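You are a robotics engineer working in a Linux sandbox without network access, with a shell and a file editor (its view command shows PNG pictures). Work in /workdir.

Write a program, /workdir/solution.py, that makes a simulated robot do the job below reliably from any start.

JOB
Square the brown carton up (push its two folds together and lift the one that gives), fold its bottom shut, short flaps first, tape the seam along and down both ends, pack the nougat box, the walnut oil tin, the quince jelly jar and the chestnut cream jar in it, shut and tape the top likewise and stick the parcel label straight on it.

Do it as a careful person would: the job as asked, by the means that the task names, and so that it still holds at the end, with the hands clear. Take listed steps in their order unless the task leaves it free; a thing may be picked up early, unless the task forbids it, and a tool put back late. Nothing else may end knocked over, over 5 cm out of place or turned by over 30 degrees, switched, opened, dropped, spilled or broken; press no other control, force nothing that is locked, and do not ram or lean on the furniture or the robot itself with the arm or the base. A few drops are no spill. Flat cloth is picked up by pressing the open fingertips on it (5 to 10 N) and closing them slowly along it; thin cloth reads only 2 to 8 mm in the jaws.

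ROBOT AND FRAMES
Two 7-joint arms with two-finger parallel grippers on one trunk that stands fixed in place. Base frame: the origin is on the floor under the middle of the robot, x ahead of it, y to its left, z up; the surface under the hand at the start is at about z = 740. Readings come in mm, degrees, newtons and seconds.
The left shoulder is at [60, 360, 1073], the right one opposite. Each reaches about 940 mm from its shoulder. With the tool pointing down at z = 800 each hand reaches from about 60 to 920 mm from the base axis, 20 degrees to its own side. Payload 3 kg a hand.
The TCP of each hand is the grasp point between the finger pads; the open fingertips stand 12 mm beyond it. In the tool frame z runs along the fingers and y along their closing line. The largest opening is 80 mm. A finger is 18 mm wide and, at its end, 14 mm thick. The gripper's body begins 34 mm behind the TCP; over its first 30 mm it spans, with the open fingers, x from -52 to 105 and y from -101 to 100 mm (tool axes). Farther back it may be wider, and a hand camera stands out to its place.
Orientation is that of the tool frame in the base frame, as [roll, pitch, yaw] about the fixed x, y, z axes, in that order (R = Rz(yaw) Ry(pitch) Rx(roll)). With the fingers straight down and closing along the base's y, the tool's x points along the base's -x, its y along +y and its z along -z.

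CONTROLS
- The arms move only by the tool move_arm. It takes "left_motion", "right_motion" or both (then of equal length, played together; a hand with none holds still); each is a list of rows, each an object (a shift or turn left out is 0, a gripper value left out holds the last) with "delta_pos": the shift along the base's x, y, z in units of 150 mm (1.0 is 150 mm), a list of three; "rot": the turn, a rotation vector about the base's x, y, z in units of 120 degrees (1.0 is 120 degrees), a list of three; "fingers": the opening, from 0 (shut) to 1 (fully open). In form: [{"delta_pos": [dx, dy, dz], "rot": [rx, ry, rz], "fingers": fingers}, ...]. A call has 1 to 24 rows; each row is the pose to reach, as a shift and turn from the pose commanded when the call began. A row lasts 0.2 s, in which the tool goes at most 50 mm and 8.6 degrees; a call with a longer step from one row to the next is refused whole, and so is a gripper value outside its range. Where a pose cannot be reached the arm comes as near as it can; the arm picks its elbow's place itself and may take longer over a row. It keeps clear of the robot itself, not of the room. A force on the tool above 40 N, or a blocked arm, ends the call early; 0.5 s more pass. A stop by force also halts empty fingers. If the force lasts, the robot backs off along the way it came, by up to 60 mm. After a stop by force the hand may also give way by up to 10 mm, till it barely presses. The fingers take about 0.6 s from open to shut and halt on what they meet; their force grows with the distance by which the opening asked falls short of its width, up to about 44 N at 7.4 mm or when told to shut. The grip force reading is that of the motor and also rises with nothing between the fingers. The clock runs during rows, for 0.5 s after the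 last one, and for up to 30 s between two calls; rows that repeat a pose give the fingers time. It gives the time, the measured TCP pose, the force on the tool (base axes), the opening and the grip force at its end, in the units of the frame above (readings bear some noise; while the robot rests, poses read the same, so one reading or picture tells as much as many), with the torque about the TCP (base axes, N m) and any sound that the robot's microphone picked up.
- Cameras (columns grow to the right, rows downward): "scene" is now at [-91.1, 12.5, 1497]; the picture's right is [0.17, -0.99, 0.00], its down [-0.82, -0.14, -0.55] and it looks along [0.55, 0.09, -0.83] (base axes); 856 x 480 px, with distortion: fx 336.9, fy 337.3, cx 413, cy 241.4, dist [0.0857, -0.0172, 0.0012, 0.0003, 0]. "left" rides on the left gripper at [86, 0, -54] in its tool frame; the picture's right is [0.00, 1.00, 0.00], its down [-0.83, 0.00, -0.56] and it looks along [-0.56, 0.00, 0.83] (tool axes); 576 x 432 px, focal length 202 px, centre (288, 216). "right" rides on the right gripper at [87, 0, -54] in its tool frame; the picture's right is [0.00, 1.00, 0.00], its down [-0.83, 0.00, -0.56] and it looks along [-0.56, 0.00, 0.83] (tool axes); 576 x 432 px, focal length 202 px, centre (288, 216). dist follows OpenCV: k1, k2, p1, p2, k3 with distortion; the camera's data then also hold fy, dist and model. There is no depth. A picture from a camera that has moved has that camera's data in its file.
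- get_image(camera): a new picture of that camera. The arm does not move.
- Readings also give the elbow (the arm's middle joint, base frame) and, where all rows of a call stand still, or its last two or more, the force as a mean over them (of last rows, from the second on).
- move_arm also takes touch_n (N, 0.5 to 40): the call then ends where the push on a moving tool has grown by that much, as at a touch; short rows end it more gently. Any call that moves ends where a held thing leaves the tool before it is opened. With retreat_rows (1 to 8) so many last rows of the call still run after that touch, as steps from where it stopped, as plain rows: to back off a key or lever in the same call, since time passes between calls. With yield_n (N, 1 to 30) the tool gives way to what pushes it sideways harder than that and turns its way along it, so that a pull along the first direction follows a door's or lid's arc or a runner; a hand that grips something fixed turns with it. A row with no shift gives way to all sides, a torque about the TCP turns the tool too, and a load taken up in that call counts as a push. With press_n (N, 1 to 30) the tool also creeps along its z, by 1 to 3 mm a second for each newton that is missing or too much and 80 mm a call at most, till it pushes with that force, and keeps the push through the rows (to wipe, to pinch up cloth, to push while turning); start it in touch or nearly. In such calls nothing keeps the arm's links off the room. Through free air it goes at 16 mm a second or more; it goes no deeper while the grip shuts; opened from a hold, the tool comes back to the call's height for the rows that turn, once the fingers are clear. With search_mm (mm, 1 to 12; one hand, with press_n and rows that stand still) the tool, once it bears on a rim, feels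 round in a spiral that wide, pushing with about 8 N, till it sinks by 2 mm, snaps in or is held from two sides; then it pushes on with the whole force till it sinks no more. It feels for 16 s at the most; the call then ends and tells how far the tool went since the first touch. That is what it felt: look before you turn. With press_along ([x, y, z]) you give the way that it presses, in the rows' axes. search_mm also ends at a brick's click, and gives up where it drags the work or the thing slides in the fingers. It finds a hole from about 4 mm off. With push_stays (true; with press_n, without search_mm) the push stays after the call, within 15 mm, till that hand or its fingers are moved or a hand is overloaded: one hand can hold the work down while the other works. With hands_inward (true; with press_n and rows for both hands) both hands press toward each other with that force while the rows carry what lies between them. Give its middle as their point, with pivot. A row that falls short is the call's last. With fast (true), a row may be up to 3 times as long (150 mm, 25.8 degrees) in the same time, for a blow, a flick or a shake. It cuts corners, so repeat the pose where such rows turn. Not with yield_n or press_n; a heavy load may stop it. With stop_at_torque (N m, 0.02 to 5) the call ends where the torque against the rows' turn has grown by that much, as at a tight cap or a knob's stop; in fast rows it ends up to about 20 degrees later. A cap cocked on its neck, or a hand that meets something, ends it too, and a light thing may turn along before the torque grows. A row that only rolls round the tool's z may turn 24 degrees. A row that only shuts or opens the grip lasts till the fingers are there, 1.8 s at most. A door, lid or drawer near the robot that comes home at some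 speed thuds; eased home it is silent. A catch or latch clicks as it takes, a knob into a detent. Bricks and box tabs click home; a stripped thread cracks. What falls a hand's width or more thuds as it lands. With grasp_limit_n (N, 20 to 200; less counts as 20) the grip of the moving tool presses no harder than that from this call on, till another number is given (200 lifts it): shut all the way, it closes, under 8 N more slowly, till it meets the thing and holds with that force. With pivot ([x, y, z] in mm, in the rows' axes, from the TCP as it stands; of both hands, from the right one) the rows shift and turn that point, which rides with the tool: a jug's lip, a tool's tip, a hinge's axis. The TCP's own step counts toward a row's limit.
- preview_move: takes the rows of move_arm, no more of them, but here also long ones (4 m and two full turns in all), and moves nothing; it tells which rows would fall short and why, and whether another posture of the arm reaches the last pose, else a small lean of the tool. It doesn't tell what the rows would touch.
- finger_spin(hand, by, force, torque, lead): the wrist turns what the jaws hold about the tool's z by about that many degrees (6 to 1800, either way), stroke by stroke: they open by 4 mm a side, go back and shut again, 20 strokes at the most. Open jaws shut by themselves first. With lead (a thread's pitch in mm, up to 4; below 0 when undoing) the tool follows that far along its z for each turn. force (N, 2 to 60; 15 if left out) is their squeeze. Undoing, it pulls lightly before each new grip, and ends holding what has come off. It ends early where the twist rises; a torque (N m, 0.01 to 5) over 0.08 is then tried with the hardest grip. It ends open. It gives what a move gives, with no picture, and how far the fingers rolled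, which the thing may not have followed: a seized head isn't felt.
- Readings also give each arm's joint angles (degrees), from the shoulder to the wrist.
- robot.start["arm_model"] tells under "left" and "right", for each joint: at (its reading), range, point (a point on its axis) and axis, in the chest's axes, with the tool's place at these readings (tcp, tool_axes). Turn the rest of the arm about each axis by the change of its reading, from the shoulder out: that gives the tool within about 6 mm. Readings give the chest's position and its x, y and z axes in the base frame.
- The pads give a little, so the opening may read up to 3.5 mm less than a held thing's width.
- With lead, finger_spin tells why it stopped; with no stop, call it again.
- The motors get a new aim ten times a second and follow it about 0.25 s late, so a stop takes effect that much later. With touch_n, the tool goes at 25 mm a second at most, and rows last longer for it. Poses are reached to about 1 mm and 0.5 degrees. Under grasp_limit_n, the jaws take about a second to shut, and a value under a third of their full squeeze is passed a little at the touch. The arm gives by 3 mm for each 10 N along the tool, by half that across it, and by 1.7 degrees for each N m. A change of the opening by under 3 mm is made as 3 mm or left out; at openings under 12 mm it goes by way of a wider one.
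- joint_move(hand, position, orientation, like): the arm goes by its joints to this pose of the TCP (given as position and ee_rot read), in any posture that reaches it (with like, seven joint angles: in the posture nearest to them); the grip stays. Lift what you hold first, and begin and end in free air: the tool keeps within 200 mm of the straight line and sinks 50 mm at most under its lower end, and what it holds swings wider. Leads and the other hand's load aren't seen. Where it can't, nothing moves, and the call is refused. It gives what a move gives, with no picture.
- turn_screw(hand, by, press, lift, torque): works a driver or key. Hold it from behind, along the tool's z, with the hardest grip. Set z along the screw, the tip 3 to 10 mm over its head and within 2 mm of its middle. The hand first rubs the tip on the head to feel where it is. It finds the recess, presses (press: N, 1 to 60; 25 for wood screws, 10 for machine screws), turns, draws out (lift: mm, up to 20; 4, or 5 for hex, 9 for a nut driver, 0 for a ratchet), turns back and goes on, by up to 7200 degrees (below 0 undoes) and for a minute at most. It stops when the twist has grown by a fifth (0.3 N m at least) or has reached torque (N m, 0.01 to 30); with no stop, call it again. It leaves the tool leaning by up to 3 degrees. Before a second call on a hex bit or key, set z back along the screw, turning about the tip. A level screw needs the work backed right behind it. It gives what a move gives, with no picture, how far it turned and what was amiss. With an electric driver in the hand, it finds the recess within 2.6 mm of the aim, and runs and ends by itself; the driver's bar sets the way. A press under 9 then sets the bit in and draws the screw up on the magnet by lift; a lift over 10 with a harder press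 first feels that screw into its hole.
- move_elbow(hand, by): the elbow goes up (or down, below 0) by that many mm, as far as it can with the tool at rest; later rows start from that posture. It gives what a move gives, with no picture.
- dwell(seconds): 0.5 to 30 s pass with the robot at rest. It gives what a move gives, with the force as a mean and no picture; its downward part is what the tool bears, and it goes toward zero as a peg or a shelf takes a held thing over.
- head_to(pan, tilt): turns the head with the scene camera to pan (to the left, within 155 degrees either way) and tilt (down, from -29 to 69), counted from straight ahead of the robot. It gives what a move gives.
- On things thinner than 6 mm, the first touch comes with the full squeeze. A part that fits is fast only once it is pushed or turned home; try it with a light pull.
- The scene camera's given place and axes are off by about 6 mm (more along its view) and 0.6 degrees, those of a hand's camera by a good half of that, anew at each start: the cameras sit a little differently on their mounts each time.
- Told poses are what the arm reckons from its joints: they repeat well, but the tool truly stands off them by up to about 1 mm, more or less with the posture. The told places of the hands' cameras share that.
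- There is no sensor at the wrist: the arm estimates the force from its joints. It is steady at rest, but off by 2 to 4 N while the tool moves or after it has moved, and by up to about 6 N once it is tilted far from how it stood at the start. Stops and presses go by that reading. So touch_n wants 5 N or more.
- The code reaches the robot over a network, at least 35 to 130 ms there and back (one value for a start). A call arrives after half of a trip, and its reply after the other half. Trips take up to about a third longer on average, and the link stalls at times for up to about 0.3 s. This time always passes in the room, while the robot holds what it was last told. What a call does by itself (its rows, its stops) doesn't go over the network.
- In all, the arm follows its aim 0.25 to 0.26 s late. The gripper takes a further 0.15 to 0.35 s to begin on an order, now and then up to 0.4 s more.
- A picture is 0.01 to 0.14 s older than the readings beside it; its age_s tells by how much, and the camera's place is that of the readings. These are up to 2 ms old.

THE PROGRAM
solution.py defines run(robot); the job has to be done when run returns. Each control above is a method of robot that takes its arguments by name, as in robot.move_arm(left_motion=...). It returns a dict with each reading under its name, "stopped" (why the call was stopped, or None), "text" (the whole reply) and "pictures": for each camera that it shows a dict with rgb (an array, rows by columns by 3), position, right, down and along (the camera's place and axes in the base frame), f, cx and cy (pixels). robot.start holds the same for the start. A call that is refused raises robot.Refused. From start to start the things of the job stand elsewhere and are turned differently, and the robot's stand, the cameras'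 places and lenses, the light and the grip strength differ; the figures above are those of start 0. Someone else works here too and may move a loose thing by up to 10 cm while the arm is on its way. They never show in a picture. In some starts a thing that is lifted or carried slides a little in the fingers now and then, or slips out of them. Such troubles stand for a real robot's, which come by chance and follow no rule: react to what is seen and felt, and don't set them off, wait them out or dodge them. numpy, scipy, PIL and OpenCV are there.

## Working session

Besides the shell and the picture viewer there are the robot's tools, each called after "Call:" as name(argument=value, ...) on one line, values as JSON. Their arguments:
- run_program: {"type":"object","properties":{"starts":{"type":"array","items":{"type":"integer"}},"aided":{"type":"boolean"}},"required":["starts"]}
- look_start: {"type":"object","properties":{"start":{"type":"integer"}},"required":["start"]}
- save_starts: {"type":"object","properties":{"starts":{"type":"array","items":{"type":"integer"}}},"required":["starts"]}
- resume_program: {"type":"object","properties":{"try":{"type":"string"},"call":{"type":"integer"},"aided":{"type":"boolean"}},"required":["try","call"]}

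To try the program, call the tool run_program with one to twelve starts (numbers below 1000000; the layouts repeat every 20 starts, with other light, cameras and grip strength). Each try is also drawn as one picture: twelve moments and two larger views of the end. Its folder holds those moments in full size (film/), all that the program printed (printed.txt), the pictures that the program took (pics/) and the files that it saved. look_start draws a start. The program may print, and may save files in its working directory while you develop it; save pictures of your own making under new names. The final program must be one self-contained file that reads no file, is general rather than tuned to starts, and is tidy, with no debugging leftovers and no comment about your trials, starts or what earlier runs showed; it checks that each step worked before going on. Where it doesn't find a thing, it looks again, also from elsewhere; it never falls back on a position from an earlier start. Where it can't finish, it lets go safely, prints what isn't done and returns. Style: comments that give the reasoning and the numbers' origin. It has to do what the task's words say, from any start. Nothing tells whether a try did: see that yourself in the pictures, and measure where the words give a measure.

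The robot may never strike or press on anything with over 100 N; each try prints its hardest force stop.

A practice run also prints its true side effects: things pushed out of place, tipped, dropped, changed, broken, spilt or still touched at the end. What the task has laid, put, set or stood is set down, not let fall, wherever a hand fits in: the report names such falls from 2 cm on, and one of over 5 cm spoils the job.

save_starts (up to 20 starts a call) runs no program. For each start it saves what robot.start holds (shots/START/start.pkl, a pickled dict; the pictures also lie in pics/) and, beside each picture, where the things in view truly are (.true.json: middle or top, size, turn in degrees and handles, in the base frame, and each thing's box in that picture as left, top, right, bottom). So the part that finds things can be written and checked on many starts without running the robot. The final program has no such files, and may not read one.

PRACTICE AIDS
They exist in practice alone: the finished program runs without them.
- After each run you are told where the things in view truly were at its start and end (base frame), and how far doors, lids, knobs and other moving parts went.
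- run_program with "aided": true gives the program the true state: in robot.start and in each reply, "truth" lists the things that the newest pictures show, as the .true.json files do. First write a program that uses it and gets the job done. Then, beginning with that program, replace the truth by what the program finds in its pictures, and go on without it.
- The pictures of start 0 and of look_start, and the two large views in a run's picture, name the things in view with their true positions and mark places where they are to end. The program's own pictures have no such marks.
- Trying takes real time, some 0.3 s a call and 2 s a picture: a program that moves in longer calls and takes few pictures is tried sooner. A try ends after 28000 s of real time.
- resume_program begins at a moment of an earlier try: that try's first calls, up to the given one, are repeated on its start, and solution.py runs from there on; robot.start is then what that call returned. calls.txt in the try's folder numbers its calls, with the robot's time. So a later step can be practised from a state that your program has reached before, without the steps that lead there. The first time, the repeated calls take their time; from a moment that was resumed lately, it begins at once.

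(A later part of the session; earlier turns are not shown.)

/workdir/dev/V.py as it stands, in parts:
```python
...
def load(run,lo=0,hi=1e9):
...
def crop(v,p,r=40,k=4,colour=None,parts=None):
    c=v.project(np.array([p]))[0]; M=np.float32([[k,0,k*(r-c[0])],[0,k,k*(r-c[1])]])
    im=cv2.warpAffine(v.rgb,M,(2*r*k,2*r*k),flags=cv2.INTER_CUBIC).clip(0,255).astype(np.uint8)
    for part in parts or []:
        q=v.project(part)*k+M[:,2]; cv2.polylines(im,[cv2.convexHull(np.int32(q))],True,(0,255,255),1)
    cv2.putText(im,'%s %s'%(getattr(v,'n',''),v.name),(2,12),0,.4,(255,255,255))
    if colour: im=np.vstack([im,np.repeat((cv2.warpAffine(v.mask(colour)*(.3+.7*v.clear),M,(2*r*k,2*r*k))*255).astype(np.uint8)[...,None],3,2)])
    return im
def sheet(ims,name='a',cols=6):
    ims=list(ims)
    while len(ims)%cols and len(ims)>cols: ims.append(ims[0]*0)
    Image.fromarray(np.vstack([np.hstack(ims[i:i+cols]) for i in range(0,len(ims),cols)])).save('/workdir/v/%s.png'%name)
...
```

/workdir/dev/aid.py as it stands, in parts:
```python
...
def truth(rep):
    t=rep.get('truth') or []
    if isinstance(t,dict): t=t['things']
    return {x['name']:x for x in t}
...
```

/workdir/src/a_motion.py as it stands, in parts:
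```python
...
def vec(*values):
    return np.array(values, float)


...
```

```bash
cd /workdir; cat dev/V.py; cat dev/guncorpus.py; cat dev/guntest.py; sed -n 1,84p src/c_things.py
```

```text
"""load the views of a run: views(run) -> list of (record, View)"""
import os,sys,glob,pickle
os.makedirs('/tmp/w',exist_ok=True); os.chdir('/tmp/w')
exec(open('/workdir/solution.py').read().split('\nRESUME=b')[0])
from PIL import Image
note=lambda *a:print(*a)
def load(run,lo=0,hi=1e9):
    d=sorted(glob.glob('/workdir/runs/%s*'%run))[0]; out=[]; f=open(d+'/views.pkl','rb'); pics=sorted(glob.glob(d+'/pics/*.png'),key=lambda p:int(os.path.basename(p).split('_')[0]))
    recs=[]
    while True:
        try: recs.append(pickle.load(f))
        except EOFError: break
    for r,p in zip(recs[::-1],pics[::-1]):
        if not lo<=r['n']<=hi: continue
        assert r['name'] in p,(r['n'],p)
        v=View(r['name'],dict(r['pic'],rgb=np.array(Image.open(p).convert('RGB'))),r['told'],r['error'])
        v.clear=np.unpackbits(r['clear'])[:v.clear.size].reshape(v.clear.shape).astype(np.float32); v.tones-=np.float32(r['tone']); v.n=r['n']; v.truth=pickle.loads(r['truth']); v.file=p
        out.append(v)
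    return out[::-1]
def crop(v,p,r=40,k=4,colour=None,parts=None):
    c=v.project(np.array([p]))[0]; M=np.float32([[k,0,k*(r-c[0])],[0,k,k*(r-c[1])]])
    im=cv2.warpAffine(v.rgb,M,(2*r*k,2*r*k),flags=cv2.INTER_CUBIC).clip(0,255).astype(np.uint8)
    for part in parts or []:
        q=v.project(part)*k+M[:,2]; cv2.polylines(im,[cv2.convexHull(np.int32(q))],True,(0,255,255),1)
    cv2.putText(im,'%s %s'%(getattr(v,'n',''),v.name),(2,12),0,.4,(255,255,255))
    if colour: im=np.vstack([im,np.repeat((cv2.warpAffine(v.mask(colour)*(.3+.7*v.clear),M,(2*r*k,2*r*k))*255).astype(np.uint8)[...,None],3,2)])
    return im
def sheet(ims,name='a',cols=6):
    ims=list(ims)
    while len(ims)%cols and len(ims)>cols: ims.append(ims[0]*0)
    Image.fromarray(np.vstack([np.hstack(ims[i:i+cols]) for i in range(0,len(ims),cols)])).save('/workdir/v/%s.png'%name)
import json
def start_views(n):
    s=pickle.load(open(f'/workdir/shots/{n}/start.pkl','rb')); T={}
    class R:
        start=s
        def dwell(r,**k): return s
        def get_image(r,camera): return s
    e=Eyes(Rig(R())); V=[_view(e,c) for c in CAMERAS]
    for f in glob.glob(f'/workdir/shots/{n}/pics/*.true.json'):
        t=json.load(open(f)); T.update({x['name']:x for x in (t['things'] if isinstance(t,dict) else t)})
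    return e,V,T
exec(open('/workdir/dev/V.py').read())
out=[]
for d in sorted(glob.glob('/workdir/runs/*_start*')):
    r=os.path.basename(d)
    if int(r[:3])<96 or not os.path.exists(d+'/views.pkl'): continue
    f=open(d+'/views.pkl','rb'); recs=[]
    while True:
        try: recs.append(pickle.load(f))
        except EOFError: break
    pics=sorted(glob.glob(d+'/pics/*.png'),key=lambda p:int(os.path.basename(p).split('_')[0]))
    if len(pics)<len(recs): print(r,'pics',len(pics),len(recs)); 
    # pictures are numbered by call
    byn={}
    for p in pics: b=os.path.basename(p); byn[int(b.split('_')[0])]=p
    pairs=list(zip(recs[::-1],pics[::-1]))[::-1] if len(pics)>=len(recs) else []
    cnt={}; seen=[]
    for i,(rec,p) in enumerate(pairs):
        if rec['name']!='right' or 'right' not in p: continue
        g=pickle.loads(rec['truth']).get('red tape gun')
        if not g or not 750<g['centre'][2]<800: continue
        key=np.r_[g['centre'],rec['told'][0],g['yaw']]
        if any(np.abs(key-k).max()<25 for k in seen): continue
        seen.append(key); s='up' if g['tilt']>160 else 'edge' if g['tilt']>30 else 'flat'
        if cnt.get(s,0)>={'up':25,'edge':10,'flat':2}[s] or s=='flat' and (rec['n']<60 or np.linalg.norm(rec['told'][0][:2]-g['centre'][:2])>(150 if cnt.get(s,0) else 350)): continue
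        cnt[s]=cnt.get(s,0)+1
        grp=[(rec,p)]
        if i>1 and [x[0]['name'] for x in pairs[i-2:i]]==['scene','left']: grp=pairs[i-2:i+1]
        elif i+1<len(pairs) and pairs[i+1][0]['name']=='scene' and pairs[i+1][0]['n']==rec['n']+2: grp=pairs[i:i+2]
        out.append((r,[(dict(a,truth=None),b) for a,b in grp],g))
    if cnt: print(r,cnt,end='; ',flush=True)
pickle.dump(out,open('/workdir/dev/guncorpus.pkl','wb')); print(len(out))
exec(open('/workdir/dev/flaptest.py').read().split('A=np')[0].replace("flapcorpus","guncorpus"))
def one(a):
    i,(r,grp,g)=a; V=views(grp); out=[]; rng=np.random.default_rng(i); c=level(g['centre'])
    for kind in STANCES[GUN]:
        foot,yaw,score=search(V,kind.shape,c+rng.normal(0,10,3)*(1,1,0),130,kind.yaws)
        n,found=adjust(V,lambda n:outline(kind.shape,n),[*foot[:2],yaw],[10,10,6])
        out.append((score,found,*(turn(Z,-g['yaw'])@(level(n)-c))[:2],wrap(n[2]-g['yaw'])))
    s=1 if g['tilt']>160 else 0 if g['tilt']<30 else 2 if g['centre'][2]>787 else 3
    return r,V[-1].n,len(V),s,np.array(out),np.linalg.norm(V[-1 if len(V)==3 else 0].camera()[0]-g['centre'])
if __name__=='__main__':
    with Pool(2) as p: R=p.map(one,list(enumerate(C)))
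    for s in range(4):
        S=[r for r in R if r[3]==s]
        if not S: continue
        T=np.array([r[4][s] for r in S]); M=np.array([r[4][s,0]-np.delete(r[4][:,0]*(r[4][:,1]>.2),s).max() for r in S])
        print('stance',s,len(S),'score',np.percentile(T[:,0],[0,10,50]).round(2)*100,'found',np.percentile(T[:,1],[0,10,50]).round(2)*100,'margin',np.percentile(M,[0,10,50]).round(2)*100,'err90',np.percentile(np.abs(T[:,2:]),90,axis=0))
        for r,m in zip(S,M):
            if (m<.02 or np.abs(r[4][s,2:]).max()>12) and 'v' in sys.argv: print('  ',r[0],r[1],r[2],round(r[5]),(r[4][:,0]*100).round(),r[4][s,1:].round(1))

# ------------------------------------------------------------------------------------------------------ things
# Sizes are in mm, as measured on the things themselves. Heights count from the table.

CARD, FLAP = 3.5, 75.5           # the card's thickness and a flap's length
HALF_LONG, HALF_SHORT = 110, 75  # half the carton's inside
SIDES = ('front', 'right', 'back', 'left')                  # the walls as the robot sees them; front and back are long


class Carton:
    """The carton as last seen: u runs along its seam to the right, v across it away from the robot.

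    It lies on a long wall, its upper flaps towards the robot, or stands on its lower flaps, open or shut. skew is
    the angle between its walls (2 when flat); flaps are the upper flaps' angles, from 0 (upright) inward.
    """

    def __init__(self, foot, yaw, lying, shut_below=False, shut_above=False, skew=90, flaps=(0, 0, 0, 0)):
        self.foot, self.yaw, self.lying, self.skew = level(foot), yaw, lying, skew
        self.shut_below, self.shut_above, self.flaps = shut_below, shut_above, vec(*[90] * 4 if shut_above else flaps)
        self.u, self.v = heading(yaw), heading(yaw + 90)
        self.axes = np.column_stack([self.u, Z, -self.v] if lying else [self.u, self.v, Z])
        self.middle = self.foot + Z * (CARD + HALF_SHORT * sind(skew) if lying else 52.3 if shut_below else 126)
        self.top = self.middle + Z * (51 + CARD)            # the middle of the seam, once shut

    def but(self, **changes):
        names = ('foot', 'yaw', 'lying', 'shut_below', 'shut_above', 'skew', 'flaps')
        return Carton(**{**{name: getattr(self, name) for name in names}, **changes})

    def wall(self, side):
        """The middle of a wall's inner face, the way along it, its outward normal, half its length and height."""
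        k, across = SIDES.index(side), self.axes @ heading(self.skew)
        sign = 1 if k < 2 else -1
        if k % 2:
            return (self.middle + sign * HALF_LONG * self.u, across, sign * np.cross(across, self.axes[:, 2]),
                    HALF_SHORT, 47)                         # a short flap shuts under the long ones
        return self.middle - sign * HALF_SHORT * across, self.u, -sign * self.axes[:, 1], HALF_LONG, 51

    def flap(self, side):
        return self.flaps[SIDES.index(side)]

    def on_flap(self, side, angle, length=FLAP, depth=CARD):
        """A point on the middle line of an upper flap, so far from its hinge and outside its inner face."""
        middle, _, out, _, height = self.wall(side)
        return middle + self.axes[:, 2] * (height + length * cosd(angle) + depth * sind(angle)) + out * (
            depth * cosd(angle) - length * sind(angle))

    def block(self):
        """The box that it fills."""
        points = np.vstack(self.shape()['card'])
        return Block((points.max(0) + points.min(0)) / 2, np.ptp(points, axis=0)).put(self.foot, self.yaw)

    def parts(self):
        parts, up = [], self.axes[:, 2]
        for side, upper in zip(SIDES, self.flaps):
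            middle, along, out, half, height = self.wall(side)
            parts.append(middle + box((-half, half), (0, CARD), (-height, height)) @ np.array([along, out, up]))
            for end, angle in ((up, upper), (-up, 90 * self.shut_below)):
                axes = np.array([along, out * cosd(angle) + end * sind(angle), end * cosd(angle) - out * sind(angle)])
                parts.append(middle + end * height + box((CARD - half, half - CARD), (0, CARD), (0, FLAP)) @ axes)
        return parts

    def shape(self):
        """Its looks in its own axes."""
        return {'card': [part - Z * TABLE for part in self.but(foot=(0, 0), yaw=0).parts()]}


# A kind of thing: the box that it fills, the yaws that it may have, and its looks.
Kind = namedtuple('Kind', 'body yaws shape')
LEAFLET, FEEDER, GUN = 'leaflet', 'label feeder', 'tape gun'
GOODS = NOUGAT, TIN, QUINCE, CHESTNUT = 'nougat box', 'walnut oil tin', 'quince jelly jar', 'chestnut cream jar'
LABEL_END, LABEL_HEIGHT = -71, 75                           # the label's free end on the feeder
LABEL = box((-30, 30), (LABEL_END, LABEL_END + 90), (LABEL_HEIGHT - 0.3, LABEL_HEIGHT))
HUB = drum(37, 10, 36, (53, 54))                            # the tape gun's red hub
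KINDS = {
    LEAFLET: Kind(Block((0, 33, 103), (422, 120, 305), turn(X, -31)), range(-120, -59, 3),
                  {'paper': [np.vstack([box((-211, 211), [-96], [3]), box((211, -211), [59], [265])])]}),
    FEEDER: Kind(Block((0, 0, 37.5), (120, 143, 75)), range(-135, -44, 5),
                 {'paper': [LABEL], 'dark': [box((-60, 60), (-47, 71), (0, 74))]}),
    GUN: Kind(Block((0, 0, 29), (307, 125, 58)), range(-180, 180, 6),
              {'red': [box((-151, -22), (-28, -7), (12, 41)), HUB]}),
    NOUGAT: Kind(Block((0, 0, 17), (85, 45, 34)), range(0, 180, 6),
                 {'paper': [box((-42.5, 42.5), (-22.5, 22.5), (32, 34))]}),
    TIN: Kind(Block((0, 0, 33.5), (52, 36, 67)), range(0, 360, 12),      # its top and three sides: one has a label
              {'green': list(box((-25, 25), (-17, 17), (0, 56))[[[1, 5, 7, 3], [0, 1, 3, 2], [4, 6, 7, 5], [2, 3, 7, 6]]])}),
```

```bash
cd /workdir; cat src/b_sight.py
```

```text
# ------------------------------------------------------------------------------------------------------- sight
# A thing is found by its outline: its shape is a list of convex parts (arrays of corners), its colour a box in
# (log red/green, log blue/green, log green), counted from the table's colour so that light and cast drop out.
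# The last number says how far from the box a colour still counts in part.

ANY = (-9, 9)
COLOURS = {
    'table': [((-0.08, 0.06), (-0.08, 0.1), (-0.45, 0.3), 0.2)],
    'card': [((0.25, 0.45), (-0.65, -0.3), ANY, 0.36), ((0.4, 0.62), (-1.4, -0.6), ANY, 0.36)],     # bare or taped
    'tape': [((0.4, 0.85), (-1.4, -0.55), ANY, 0.3)],
    'red': [((0.9, 2.5), (-0.6, 0.2), ANY, 0.7)],
    'red lid': [((0.9, 2.5), (-0.6, 0.2), (-1.1, 9), 0.7), ((0.3, 0.9), (-0.12, 0.2), (-0.3, 9), 0.2)],  # or glare
    'yellow': [((0.12, 0.32), (-1.1, -0.55), (-0.1, 9), 0.4)],
    'green': [((-0.9, -0.18), (-1.3, -0.35), ANY, 0.35)],
    'warm': [((0.1, 2.5), (-2, -0.15), ANY, 0.2)],          # a jar's jam, lid and label
    'paper': [((0.0, 0.2), (-0.25, 0.0), (0.4, 9), 0.35)],
    'dark': [((-0.15, 0.12), (-0.15, 0.25), (-9, -0.65), 0.4)],
}


def turned_away(pixels):
    """A part with four corners is a single face: it shows only from the side on which they run anticlockwise."""
    return len(pixels) == 4 and cv2.contourArea(np.float32(pixels), oriented=True) > 0


class View:
    """A picture, freed of distortion, with its camera."""

    def __init__(self, name, picture, told, error):
        self.name, self.told, self.error = name, told, error
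        self.focal, self.centre = vec(picture['f'], picture.get('fy', picture['f'])), vec(picture['cx'], picture['cy'])
        rgb = np.asarray(picture['rgb'], np.float32)
        if 'dist' in picture:
            lens = np.array([[self.focal[0], 0, self.centre[0]], [0, self.focal[1], self.centre[1]], [0, 0, 1]])
            rgb = cv2.undistort(rgb, lens, vec(*picture['dist']))
        self.clear = (rgb.max(2) > 0).astype(np.float32)
        logs = np.log(cv2.GaussianBlur(rgb, (0, 0), 0.7) + 4)
        self.tones = np.dstack([logs[..., 0] - logs[..., 1], logs[..., 2] - logs[..., 1], logs[..., 1]])
        self.rgb, self.masks = rgb, {}

    def camera(self, error=None):
        """The camera's place and axes, corrected by a shift (mm) and a turn (degrees) in its own axes."""
        error, (position, axes) = self.error if error is None else error, self.told
        return position + axes @ error[:3], axes @ Rotation.from_rotvec(error[3:], degrees=True).as_matrix()

    def project(self, points, error=None):
        position, axes = self.camera(error)
        seen = (points - position) @ axes
        return seen[..., :2] / np.maximum(seen[..., 2:], 10) * self.focal + self.centre - 0.5

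    def hide(self, parts):
        """Marks what lies behind these parts of the robot as unknown."""
        position, axes = self.camera()
        for part in parts:
            if ((part - position) @ axes[:, 2]).min() > 20:
                cv2.fillConvexPoly(self.clear, cv2.convexHull(np.int32(self.project(part))), 0)

    def sample(self, image, pixels):
        return cv2.remap(image, pixels.astype(np.float32), None, cv2.INTER_LINEAR)

    def table_tone(self):
        """The table is the coolest colour in the stretch that it covers wherever it stands."""
        pixels = self.project(Plan(vec(700, -100, TABLE), (200, 550), 10).points)
        tones = self.sample(self.tones, pixels)[self.sample(self.clear, pixels) > 0.99]
        tones = tones[tones[:, 2] > np.median(tones[:, 2]) - 0.4]
        warmth = tones[:, 0] - tones[:, 1]
        return np.median(tones[warmth < np.percentile(warmth, 40)], 0)

    def mask(self, colour):
        """How well each pixel fits a colour, from 0 to 1."""
        if colour not in self.masks:
            fits = []
            for *box, soft in COLOURS[colour]:
                low, high = np.float32(box).T
                off = np.linalg.norm(self.tones - np.clip(self.tones, low, high), axis=2)
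                fits.append(np.clip(1 - off / soft, 0, 1))
            self.masks[colour] = np.max(fits, 0)
        return self.masks[colour]

    def edges(self, colour, pixels, parts, reach):
        """Where the picture has a colour's edge near the outline of projected parts.

        Gives the outline's points as mixes of the parts' corners, their outward normals, and how many pixels
        out the edge lies (nan where there is none).
        """
        firsts = np.cumsum([0] + [len(part) for part in parts])
        filled, mixes, normals = np.zeros(self.clear.shape, np.uint8), [], []
        for first, last in zip(firsts, firsts[1:]):
            if turned_away(pixels[first:last]):
                continue
            hull = first + cv2.convexHull(np.float32(pixels[first:last]), returnPoints=False)[:, 0]
            cv2.fillConvexPoly(filled, np.int32(np.round(pixels[hull] * 8)), 1, shift=3)
            for a, b in zip(hull, np.roll(hull, -1)):
                side = pixels[b] - pixels[a]
                count = min(int(np.linalg.norm(side) / 3 + 0.7), 60)
                for share in (np.arange(count) + 0.5) / max(count, 1):
                    mixes.append(np.zeros(len(pixels)))
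                    mixes[-1][[a, b]] = 1 - share, share
                    normals.append(unit([side[1], -side[0]]))
        mixes, normals = np.reshape(mixes, (-1, len(pixels))), np.reshape(normals, (-1, 2))
        steps = np.arange(-reach - 2, reach + 2.1, 0.5)
        lines = (mixes @ pixels)[:, None] + normals[:, None] * steps[:, None]
        if not len(lines):
            return mixes, normals, np.zeros(0)
        outer = self.sample(filled, lines)[:, (steps >= 1.5) & (steps <= 3)].max(1) == 0
        use = outer & (self.sample(self.clear, lines).min(1) > 0.99)
        profiles = self.sample(self.mask(colour), lines)[use]
        drop = profiles[:, :-8] - profiles[:, 8:]           # over 2 pixels to either side
        slope = np.maximum(profiles[:, 3:-5] - profiles[:, 5:-3], 0)
        best = np.argmax((drop + slope) * (1 - 0.4 * np.abs(steps[4:-4]) / reach), 1)
        weights = slope ** 2 * (np.abs(np.arange(drop.shape[1]) - best[:, None]) <= 4)
        offsets = weights @ steps[4:-4] / (weights.sum(1) + 1e-9)
        return mixes[use], normals[use], np.where(drop[np.arange(len(best)), best] > 0.35, offsets, np.nan)

    def agreement(self, colour, parts):
        """How many more pixels of this colour than of others the parts cover."""
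        filled = np.zeros(self.clear.shape, np.uint8)
        for part in parts:
            cv2.fillConvexPoly(filled, cv2.convexHull(np.int32(np.round(self.project(part) * 8))), 1, shift=3)
        return np.clip((self.mask(colour)[filled * self.clear > 0.5] - 0.5) / 0.15, -1, 1).sum()

    def contrast(self, start, end):
        """How much of a line shows as a step in brightness, from 0 to 1; a step by a quarter counts in full."""
        pixels = self.project(np.linspace(start, end, 14)[1:-1])
        lines = pixels[:, None] + np.outer(range(-2, 3), unit(pixels[-1] - pixels[0])[::-1] * (1, -1))
        light = self.sample(self.tones[..., 2], lines)
        steps = np.abs(light[:, 2:] - light[:, :-2]).max(1) * (self.sample(self.clear, lines).min(1) > 0.99)
        return np.minimum(steps / 0.25, 1).mean()


class Plan:
    """A level grid round a point, on which pictures are laid out as seen from above."""

    def __init__(self, centre, reach, cell):
        xs, ys = (np.arange(-(r // cell), r // cell + 1) * cell for r in reach)
        self.points = centre + np.stack(np.meshgrid(xs, ys, [0], indexing='ij'), -1)[:, :, 0]
        self.centre, self.cell = centre, cell

    def of(self, view, colour):
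        """Where a camera sees that colour, and where it can tell at all."""
        pixels = view.project(self.points)
        clear = view.sample(view.clear, pixels)
        return view.sample(view.mask(colour), pixels) * clear, clear

    def shadow(self, view, parts):
        """The cells that parts cover as a camera sees them."""
        eye, cells = view.camera()[0], np.zeros(self.points.shape[:2], np.uint8)
        for part in parts:
            flat = eye + (part - eye) * ((self.centre[2] - eye[2]) / np.minimum(part[:, 2:] - eye[2], -20))
            corners = (flat - self.points[0, 0])[:, 1::-1] / self.cell
            if not turned_away(corners):
                cv2.fillConvexPoly(cells, cv2.convexHull(np.int32(np.round(corners * 8))), 1, shift=3)
        return cells


def put(parts, foot, yaw):
    """Parts given in a thing's own axes, with that thing standing at a place."""
    return [part @ turn(Z, yaw).T + level(foot) for part in parts]


def box(xs, ys, zs):
    return np.stack(np.meshgrid(xs, ys, zs, indexing='ij'), -1).reshape(-1, 3).astype(float)


def drum(x, y, radius, zs):
    return np.array([vec(x, y, z) + radius * heading(a) for z in zs for a in range(0, 360, 15)])


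def search(views, shape, around, reach, yaws, allowed=None):
    """The place and yaw near a point at which a shape ({colour: parts}) fits best, and how well (up to 1).

    The shape's outline is slid over the plan view: inside it the colour counts for, just outside against.
    """
    corners = np.vstack([part for parts in shape.values() for part in parts])
    size = np.linalg.norm(corners[:, :2], axis=1).max()
    cell, height = np.clip(size / 30, 2, 5), corners[:, 2].mean()
    span = cell * ((size + np.ptp(corners[:, 2]) + 25) // cell)
    reach = cell * (np.broadcast_to(reach, 2) // cell)
    small, large, spots = (Plan(level(around, TABLE + height), r, cell) for r in
                           ((span + 0.1,) * 2, reach + span + 0.1, reach + 0.1))
    plans = {(view, colour): large.of(view, colour) for view in views for colour in shape}
    veto = 0 if allowed is None else 9 * ~allowed(spots.points)
    best = (-np.inf, None, None)
    for yaw in yaws:
        score = seen = 0
        for (view, colour), (plan, clear) in plans.items():
            inside = small.shadow(view, put(shape[colour], around, yaw))
            rim = cv2.dilate(inside, np.ones((9, 9), np.uint8)) - inside
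            weights = np.float32(inside / max(inside.sum(), 1) - rim / max(rim.sum(), 1))
            score += cv2.matchTemplate(plan, weights, cv2.TM_CCORR)
            seen += cv2.matchTemplate(clear, np.abs(weights), cv2.TM_CCORR)
        score = score / np.maximum(seen / 2, len(shape)) - veto
        if score.max() > best[0]:
            best = score.max(), level(spots.points[np.unravel_index(score.argmax(), score.shape)]), yaw
    return best[1], best[2], best[0]


def adjust(views, shape_of, start, doubt, errors_of=None, reaches=(8, 5, 3, 3)):
    """Draws a shape's outline onto the edges in the pictures by adjusting the numbers that it depends on.

    doubt says how far each number may be off. Gives the numbers and the share of the outline that was found.
    """
    def pixels_of(numbers):
        shape = shape_of(numbers)
        return shape, {(view, colour): view.project(np.vstack(parts), errors_of and errors_of(numbers, view))
                       for view in views for colour, parts in shape.items()}

    start, doubt = vec(*start), vec(*doubt)
    numbers, found = start.copy(), 0
    for reach in reaches:
        shape, pixels = pixels_of(numbers)
        nudged = [pixels_of(numbers + nudge)[1] for nudge in np.diag(doubt * 0.01)]
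        slopes, offsets = [], []
        for key, corners in pixels.items():
            mixes, normals, offset = key[0].edges(key[1], corners, shape[key[1]], reach)
            slopes.append(np.array([((mixes @ (n[key] - corners)) * normals).sum(1) * 100 for n in nudged]).T)
            offsets.append(offset)
        slopes, offsets = np.vstack(slopes), np.concatenate(offsets)
        seen, change = ~np.isnan(offsets), np.zeros(len(start))
        slopes, offsets, drift = slopes[seen], offsets[seen], (numbers - start) / doubt
        for scale in reach * vec(1, 0.5, 0.3, 0.2, 0.2):    # stray edges count less and less
            weighted = slopes.T / (1 + ((offsets - slopes @ change) / scale) ** 2) ** 2
            change = np.linalg.solve(weighted @ slopes + np.eye(len(start)), weighted @ offsets - drift)
        numbers += change * doubt
        found = np.sum(np.abs(offsets - slopes @ change) < 1.2) / max(len(seen), 12)
    return numbers, found
```

```bash
cd /workdir; dev/rs >/dev/null; cat > dev/look109.py <<'EOF'
exec(open('/workdir/dev/V.py').read())
ims=[]
for s,lo in ((88,243),(89,191),(86,302),(99,281)):
    V=load('109_start%d'%s,lo,lo+40)
    print(s,[(v.n,v.name) for v in V])
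    row=[]
    for v in V[:5]:
        im=cv2.resize(v.rgb.clip(0,255).astype(np.uint8),(400,270)); cv2.putText(im,'%d %s %s'%(s,v.n,v.name),(2,14),0,.5,(255,255,0)); row.append(im)
    ims+=row
sheet(ims,cols=5)
EOF
python3 dev/look109.py
```

```text
88 [(247, 'scene'), (249, 'left'), (251, 'right'), (254, 'right'), (256, 'scene'), (260, 'scene'), (262, 'left'), (264, 'right'), (268, 'scene'), (270, 'left'), (272, 'right'), (276, 'scene'), (278, 'left'), (280, 'right')]
89 [(194, 'scene'), (196, 'left'), (198, 'right'), (201, 'right'), (203, 'scene'), (207, 'scene'), (209, 'left'), (211, 'right'), (215, 'scene'), (217, 'left'), (219, 'right'), (223, 'scene'), (225, 'left'), (227, 'right')]
86 [(306, 'scene'), (308, 'left'), (310, 'right'), (313, 'right'), (315, 'scene'), (319, 'scene'), (321, 'left'), (323, 'right'), (327, 'scene'), (329, 'left'), (331, 'right'), (335, 'scene'), (337, 'left'), (339, 'right')]
99 [(285, 'scene'), (287, 'left'), (289, 'right'), (292, 'right'), (294, 'scene'), (298, 'scene'), (300, 'left'), (302, 'right'), (306, 'scene'), (308, 'left'), (310, 'right'), (314, 'scene'), (316, 'left'), (318, 'right')]
```

View /workdir/v/a.png

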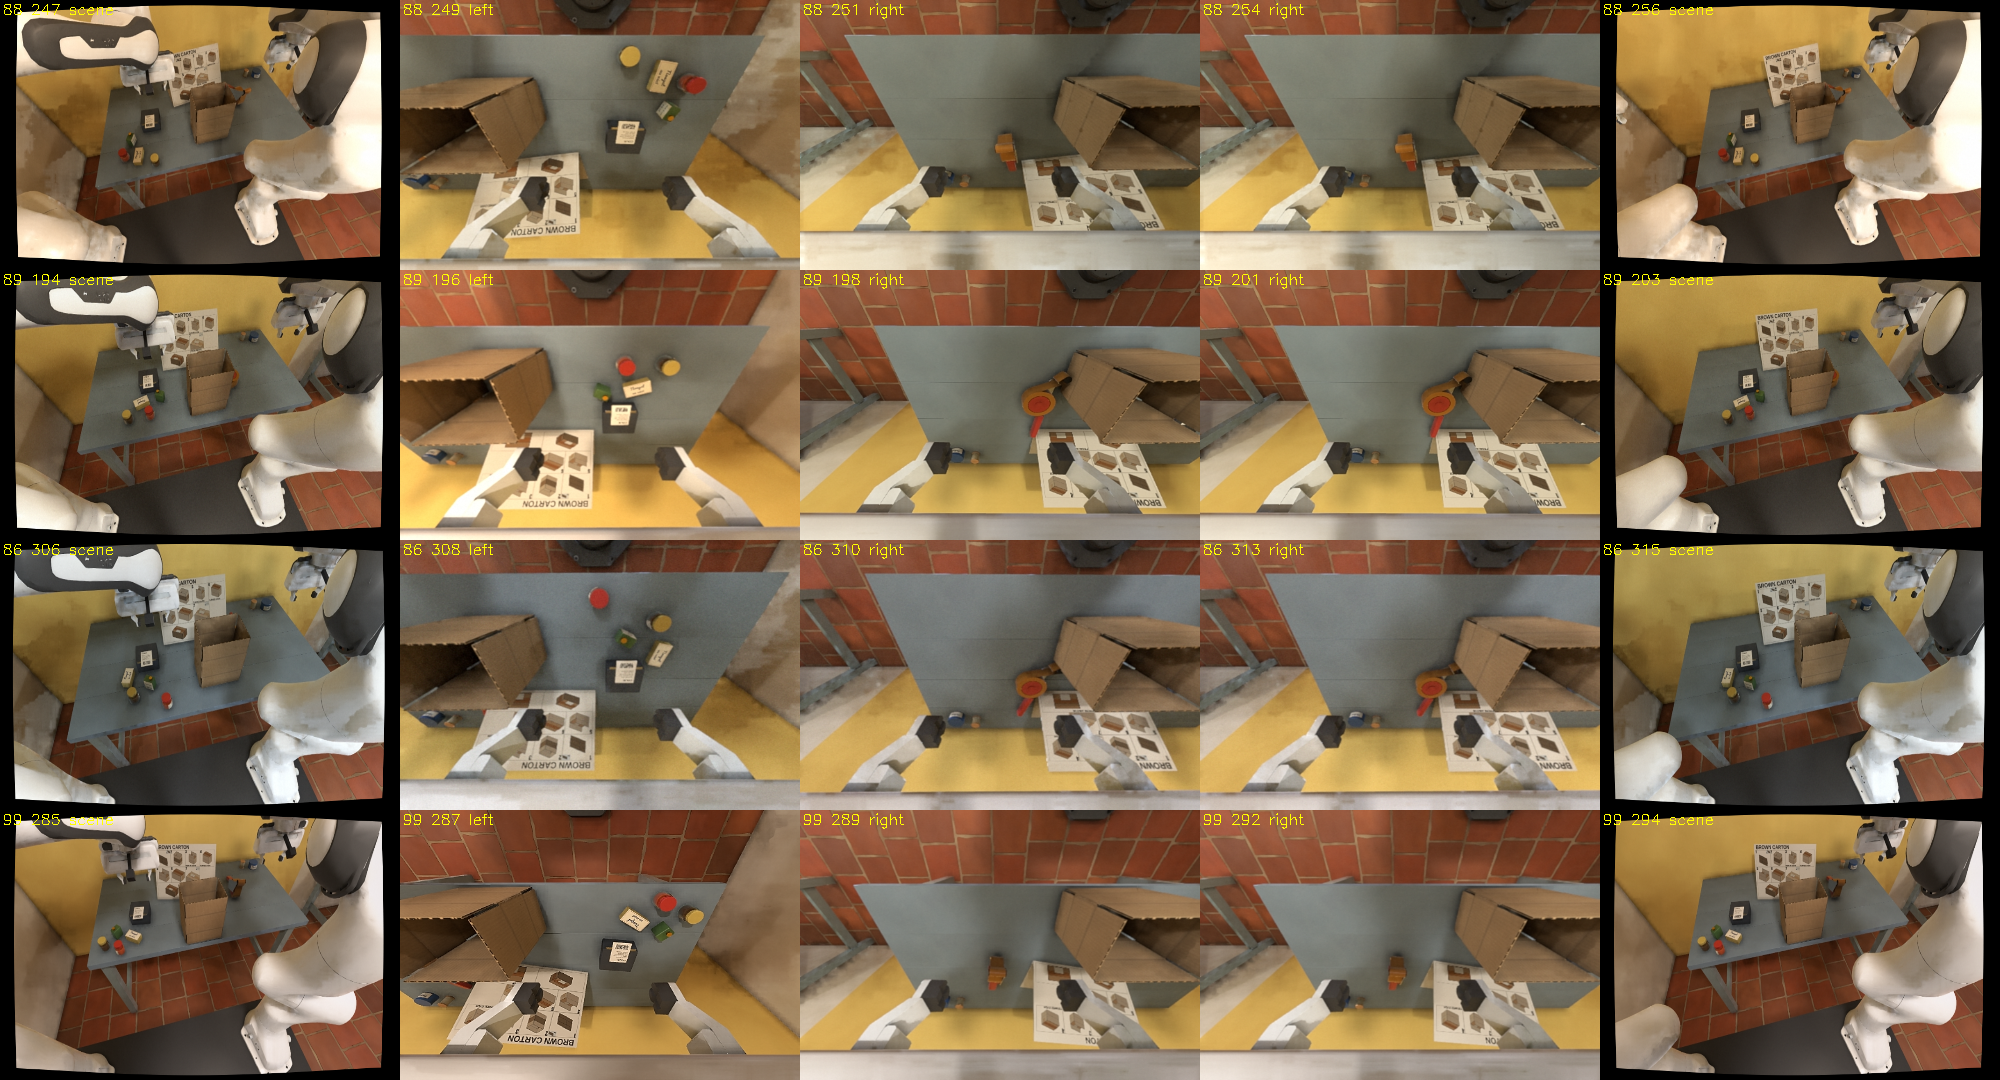

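```bash
cd /workdir; for s in 87 90 72 84; do echo == $s; awk '/^DROP/{n=NR} {a[NR]=$0} END{for(i=n;i<=NR;i++)print a[i]}' runs/109_start$s/log.txt | grep -v "plan " | head -32 | cut -c1-150; done
```

```text
== 87
DROP (7, 16, array([ 624., -627.,  929.])) -> [709.0, -659.0, 789.0] -167.0 90 #344
  spot tape gun [286.7  48.3  10.1] 0.32 0.16 ERR [-422.3  707.3] -2.9 0
  spot tape gun [ 263.1  -29.  -114.2] 0.24 0.2 ERR [-445.9  630. ] 52.8 1
  spot tape gun [ 705.6 -660.1 -168.4] 0.45 0.67 ERR [-3.4 -1.1] -1.4 2
  spot tape gun [ 715.1 -674.8 -161.1] 0.34 0.47 ERR [  6.1 -15.8] 5.9 3
  best 0 0
  best 2 13
  slide [-140.    0.    0.]
  spot tape gun [ 800.5 -647.4  178.6] 0.34 0.11 ERR [91.5 11.6] -14.4 0
  spot tape gun [ 687.8 -674.4 -154.4] 0.37 0.2 ERR [-21.2 -15.4] 12.6 1
  spot tape gun [ 709.9 -664.  -165.9] 0.75 0.74 ERR [ 0.9 -5. ] 1.1 2
  spot tape gun [ 711.8 -663.8 -164.8] 0.68 0.41 ERR [ 2.8 -4.8] 2.2 3
  feel #372 [ 0. -1. -0.] [-4. -0.  9.] 13.5 [ 668. -668.  854.]
  spot tape gun [286.1  48.2  10. ] 0.33 0.18 ERR [-411.9  723.2] 11.0 0
  spot tape gun [ 262.5  -30.  -114.4] 0.25 0.12 ERR [-435.5  645. ] 66.6 1
  spot tape gun [ 259.8   64.  -169. ] 0.26 0.3 ERR [-438.2  739. ] 12.0 2
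  spot tape gun [468.2 552.8  -3.7] 0.25 0.36 ERR [-229.8 1227.8] -2.7 3
  spot tape gun [283.9  61.1   9.6] 0.36 0.23 ERR [-414.1  736.1] 10.6 0
  spot tape gun [ 728.2 -703.6 -170.7] 0.28 0.21 ERR [ 30.2 -28.6] 10.3 1
  spot tape gun [ 724.2 -687.8  167.6] 0.37 0.65 ERR [ 26.2 -12.8] -11.4 2
  spot tape gun [ 762.7 -701.4  172.4] 0.25 0.61 ERR [ 64.7 -26.4] -6.6 3
  spot tape gun [280.7  64.2  -2.5] 0.36 0.15 ERR [-417.3  739.2] -1.5 0
  spot tape gun [ 810. -775. -168.] 0.43 0.0 ERR [ 112. -100.] 13.0 1
  spot tape gun [ 760. -735.  156.] 0.25 0.0 ERR [ 62. -60.] -23.0 2
  spot tape gun [ 755.5 -723.8  162.3] 0.19 0.17 ERR [ 57.5 -48.8] -16.7 3
  spot tape gun [ 285.9  527.1 -174.5] 0.24 0.18 ERR [-412.1 1202.1] 6.5 0
  spot tape gun [ 795. -835. -102.] 0.25 0.0 ERR [  97. -160.] 79.0 1
  spot tape gun [ 275.5   72.  -176. ] 0.25 0.16 ERR [-422.5  747. ] 5.0 2
  spot tape gun [ 695. -690.  150.] 0.16 0.0 ERR [ -3. -15.] -29.0 3
  spot tape gun [286.1  48.2  10. ] 0.33 0.18 ERR [-411.9  723.2] 11.0 0
  spot tape gun [ 262.5  -30.  -114.4] 0.25 0.12 ERR [-435.5  645. ] 66.6 1
  spot tape gun [ 259.8   64.  -169. ] 0.26 0.3 ERR [-438.2  739. ] 12.0 2
== 90
DROP (11, 18, array([ 592., -603.,  968.])) -> [681.0, -719.0, 799.0] 176.0 90 #265
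  spot tape gun [331.3  54.4  -0.2] 0.29 0.18 ERR [-349.7  773.4] 3.8 0
  spot tape gun [ 403.5  438.2 -179.3] 0.31 0.15 ERR [-277.5 1157.2] 4.7 1
  spot tape gun [ 736.  -733.2  166.5] 0.37 0.57 ERR [ 55.  -14.2] -9.5 2
  spot tape gun [ 742.3 -749.1  170.1] 0.3 0.36 ERR [ 61.3 -30.1] -5.9 3
  spot tape gun [329.5  53.4   0.6] 0.3 0.13 ERR [-351.5  772.4] 4.6 0
  spot tape gun [ 395.2  438.1 -179.3] 0.29 0.15 ERR [-285.8 1157.1] 4.7 1
  spot tape gun [ 702.  -727.2  177.3] 0.31 0.24 ERR [21.  -8.2] 1.3 2
  spot tape gun [ 360.3  480.7 -143.4] 0.23 0.07 ERR [-320.7 1199.7] 40.6 3
  spot tape gun [334.6  83.  -48.1] 0.29 0.09 ERR [-346.4  802. ] -44.1 0
  spot tape gun [ 775. -840.  174.] 0.3 0.0 ERR [  94. -121.] -2.0 1
  spot tape gun [ 704.7 -726.4  154.2] 0.24 0.41 ERR [23.7 -7.4] -21.8 2
  spot tape gun [ 831.8 -879.1  -67. ] 0.19 0.09 ERR [ 150.8 -160.1] -63.0 3
  spot tape gun [ 260.8  489.  -180.3] 0.29 0.38 ERR [-420.2 1208. ] 3.7 0
  spot tape gun [ 279.4  474.3 -147.1] 0.23 0.07 ERR [-401.6 1193.3] 36.9 1
  spot tape gun [ 306.    47.7 -165.9] 0.23 0.12 ERR [-375.   766.7] 18.1 2
  spot tape gun [ 244.8  510.4 -177.1] 0.22 0.49 ERR [-436.2 1229.4] 6.9 3
  spot tape gun [331.3  54.4  -0.2] 0.29 0.18 ERR [-349.7  773.4] 3.8 0
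  spot tape gun [ 403.5  438.2 -179.3] 0.31 0.15 ERR [-277.5 1157.2] 4.7 1
  spot tape gun [ 736.  -733.2  166.5] 0.37 0.57 ERR [ 55.  -14.2] -9.5 2
  spot tape gun [ 742.3 -749.1  170.1] 0.3 0.36 ERR [ 61.3 -30.1] -5.9 3
  best 0 0
  best 2 16
  slide [ -70.  -121.2    0. ]
  spot tape gun [ 747.1 -723.9  163.7] 0.36 0.15 ERR [66.1 -4.9] -12.3 0
  spot tape gun [ 680.9 -722.4 -170.6] 0.42 0.14 ERR [-0.1 -3.4] 13.4 1
  spot tape gun [ 682.1 -722.7  174.5] 0.74 0.53 ERR [ 1.1 -3.7] -1.5 2
  spot tape gun [ 681.  -718.8  174.9] 0.62 0.44 ERR [0.  0.2] -1.1 3
TROUBLE gun the tape gun is not as it seemed
  spot tape gun [331.   54.9  -0.3] 0.29 0.19 ERR [-350.   773.9] 3.7 0
  spot tape gun [ 400.2  438.1 -179.4] 0.3 0.15 ERR [-280.8 1157.1] 4.6 1
  spot tape gun [ 737.1 -734.5  166.1] 0.43 0.65 ERR [ 56.1 -15.5] -9.9 2
== 72
DROP (10, 18, array([ 596., -595.,  955.])) -> [678.0, -710.0, 789.0] 154.0 90 #279
  spot tape gun [251.5 234.6  36.1] 0.32 0.18 ERR [-426.5  944.6] 62.1 0
  spot tape gun [ 230.5  225.6 -122.3] 0.32 0.17 ERR [-447.5  935.6] 83.7 1
  spot tape gun [ 221.8  228.3 -151.7] 0.35 0.41 ERR [-456.2  938.3] 54.3 2
  spot tape gun [ 236.8  248.6 -155.7] 0.32 0.35 ERR [-441.2  958.6] 50.3 3
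  spot tape gun [ 290.5  303.5 -131.3] 0.3 0.19 ERR [-387.5 1013.5] 74.7 0
  spot tape gun [ 230.2  225.6 -122. ] 0.31 0.2 ERR [-447.8  935.6] 84.0 1
  spot tape gun [ 224.4  224.9 -146.2] 0.3 0.28 ERR [-453.6  934.9] 59.8 2
  spot tape gun [ 237.2  247.9 -155.4] 0.27 0.2 ERR [-440.8  957.9] 50.6 3
  spot tape gun [236.6 281.8 -37.3] 0.43 0.33 ERR [-441.4  991.8] -11.3 0
  spot tape gun [ 237.9  229.1 -123.2] 0.33 0.16 ERR [-440.1  939.1] 82.8 1
  spot tape gun [ 220.1  233.4 -155.3] 0.3 0.2 ERR [-457.9  943.4] 50.7 2
  spot tape gun [ 241.5  254.2 -154.1] 0.27 0.18 ERR [-436.5  964.2] 51.9 3
  best 0 0
  best 0 0
  best 0 0
TROUBLE gun neither arm finds a way
  spot tape gun [249.8 236.1  33.4] 0.32 0.21 ERR [-428.2  946.1] 59.4 0
  spot tape gun [ 230.   225.3 -121.5] 0.32 0.2 ERR [-448.   935.3] 84.5 1
  spot tape gun [ 221.8  228.6 -151.7] 0.34 0.44 ERR [-456.2  938.6] 54.3 2
  spot tape gun [ 236.8  248.8 -155.8] 0.32 0.41 ERR [-441.2  958.8] 50.2 3
  spot tape gun [239.  279.5 -38.2] 0.42 0.21 ERR [-439.   989.5] -12.2 0
  spot tape gun [ 233.3  227.  -122. ] 0.33 0.09 ERR [-444.7  937. ] 84.0 1
  spot tape gun [ 223.5  225.5 -144.2] 0.31 0.08 ERR [-454.5  935.5] 61.8 2
  spot tape gun [ 689.7 -729.9  156. ] 0.25 0.06 ERR [ 11.7 -19.9] 2.0 3
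  spot tape gun [236.8 281.4 -37.5] 0.43 0.28 ERR [-441.2  991.4] -11.5 0
  spot tape gun [ 237.7  227.3 -122.6] 0.33 0.15 ERR [-440.3  937.3] 83.4 1
  spot tape gun [ 220.   233.  -154.2] 0.3 0.21 ERR [-458.  943.] 51.8 2
  spot tape gun [ 239.8  257.3 -155.8] 0.27 0.17 ERR [-438.2  967.3] 50.2 3
  spot tape gun [ 290.6  303.9 -131.3] 0.3 0.18 ERR [-387.4 1013.9] 74.7 0
  spot tape gun [ 231.5  223.6 -120.6] 0.31 0.18 ERR [-446.5  933.6] 85.4 1
  spot tape gun [ 224.9  223.3 -144. ] 0.3 0.19 ERR [-453.1  933.3] 62.0 2
== 84
DROP (15, 18, array([ 620., -549., 1020.])) -> [576.0, -491.0, 767.0] 159.0 176 #252
  spot tape gun [230.8 187.9 -44.8] 0.3 0.19 ERR [-345.2  678.9] -23.8 0
  spot tape gun [ 577.6 -492.9  159.3] 0.3 0.45 ERR [ 1.6 -1.9] 0.3 1
  spot tape gun [ 585.4 -510.3  154.1] 0.34 0.43 ERR [  9.4 -19.3] -4.9 2
  spot tape gun [ 585.9 -495.5  151.8] 0.3 0.3 ERR [ 9.9 -4.5] -7.2 3
  spot tape gun [226.2 199.  -51.6] 0.37 0.16 ERR [-349.8  690. ] -30.6 0
  spot tape gun [311.3 303.6  75.3] 0.26 0.19 ERR [-264.7  794.6] -83.7 1
  spot tape gun [335.5 286.6  53.5] 0.26 0.22 ERR [-240.5  777.6] 74.5 2
  spot tape gun [205.5 299.2 123.2] 0.26 0.15 ERR [-370.5  790.2] -35.8 3
  spot tape gun [220.3 204.5 -50.2] 0.42 0.18 ERR [-355.7  695.5] -29.2 0
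  spot tape gun [ 227.4  134.4 -110.1] 0.24 0.13 ERR [-348.6  625.4] -89.1 1
  spot tape gun [ 209.3  138.6 -139. ] 0.28 0.16 ERR [-366.7  629.6] 62.0 2
  spot tape gun [ 217.6  166.4 -154.3] 0.25 0.18 ERR [-358.4  657.4] 46.7 3
  spot tape gun [221.1 205.4 -52.9] 0.45 0.21 ERR [-354.9  696.4] -31.9 0
  spot tape gun [ 209.1   72.7 -108.7] 0.28 0.07 ERR [-366.9  563.7] -87.7 1
  spot tape gun [ 210.   139.7 -139.7] 0.31 0.13 ERR [-366.   630.7] 61.3 2
  spot tape gun [ 208.9  126.2 -131.2] 0.24 0.09 ERR [-367.1  617.2] 69.8 3
  spot tape gun [230.8 187.9 -44.8] 0.3 0.19 ERR [-345.2  678.9] -23.8 0
  spot tape gun [ 577.6 -492.9  159.3] 0.3 0.45 ERR [ 1.6 -1.9] 0.3 1
  spot tape gun [ 585.4 -510.3  154.1] 0.34 0.43 ERR [  9.4 -19.3] -4.9 2
  spot tape gun [ 585.9 -495.5  151.8] 0.3 0.3 ERR [ 9.9 -4.5] -7.2 3
  spot tape gun [226.2 199.  -51.6] 0.37 0.16 ERR [-349.8  690. ] -30.6 0
  spot tape gun [311.3 303.6  75.3] 0.26 0.19 ERR [-264.7  794.6] -83.7 1
  spot tape gun [335.5 286.6  53.5] 0.26 0.22 ERR [-240.5  777.6] 74.5 2
  spot tape gun [205.5 299.2 123.2] 0.26 0.15 ERR [-370.5  790.2] -35.8 3
  spot tape gun [220.3 204.5 -50.2] 0.42 0.18 ERR [-355.7  695.5] -29.2 0
  spot tape gun [ 227.4  134.4 -110.1] 0.24 0.13 ERR [-348.6  625.4] -89.1 1
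  spot tape gun [ 209.3  138.6 -139. ] 0.28 0.16 ERR [-366.7  629.6] 62.0 2
  spot tape gun [ 217.6  166.4 -154.3] 0.25 0.18 ERR [-358.4  657.4] 46.7 3
  spot tape gun [221.1 205.4 -52.9] 0.45 0.21 ERR [-354.9  696.4] -31.9 0
  spot tape gun [ 209.1   72.7 -108.7] 0.28 0.07 ERR [-366.9  563.7] -87.7 1
  spot tape gun [ 210.   139.7 -139.7] 0.31 0.13 ERR [-366.   630.7] 61.3 2
```

```bash
cd /workdir; cat > dev/look109.py <<'EOF'
exec(open('/workdir/dev/V.py').read())
ims=[]
for s,lo in ((87,345),(90,266),(72,280),(84,253)):
    V=load('109_start%d'%s,lo,lo+90)
    row=[]
    V=[v for v in V if v.name!='left']
    for v in V[1:9]:
        g=v.truth['red tape gun']
        row.append(crop(v,vec(*g['centre']),r=60,k=2))
    print(s,[(v.n,v.truth['red tape gun']['centre'],v.truth['red tape gun']['yaw'],v.truth['red tape gun']['tilt']) for v in V[1:9:3]])
    ims+=row
sheet(ims,cols=8)
EOF
python3 dev/look109.py
```

```text
87 [(352, [709.0, -659.0, 789.0], -167.0, 90), (362, [709.0, -659.0, 789.0], -167.0, 90), (383, [698.0, -675.0, 799.0], 179.0, 90)]
90 [(273, [681.0, -719.0, 799.0], 176.0, 90), (282, [681.0, -719.0, 799.0], 176.0, 90), (294, [681.0, -719.0, 799.0], 176.0, 90)]
72 [(287, [678.0, -710.0, 789.0], 154.0, 90), (296, [678.0, -710.0, 789.0], 154.0, 90), (308, [678.0, -710.0, 789.0], 154.0, 90)]
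84 [(260, [576.0, -491.0, 767.0], 159.0, 176), (269, [576.0, -491.0, 767.0], 159.0, 176), (281, [576.0, -491.0, 767.0], 159.0, 176)]
```

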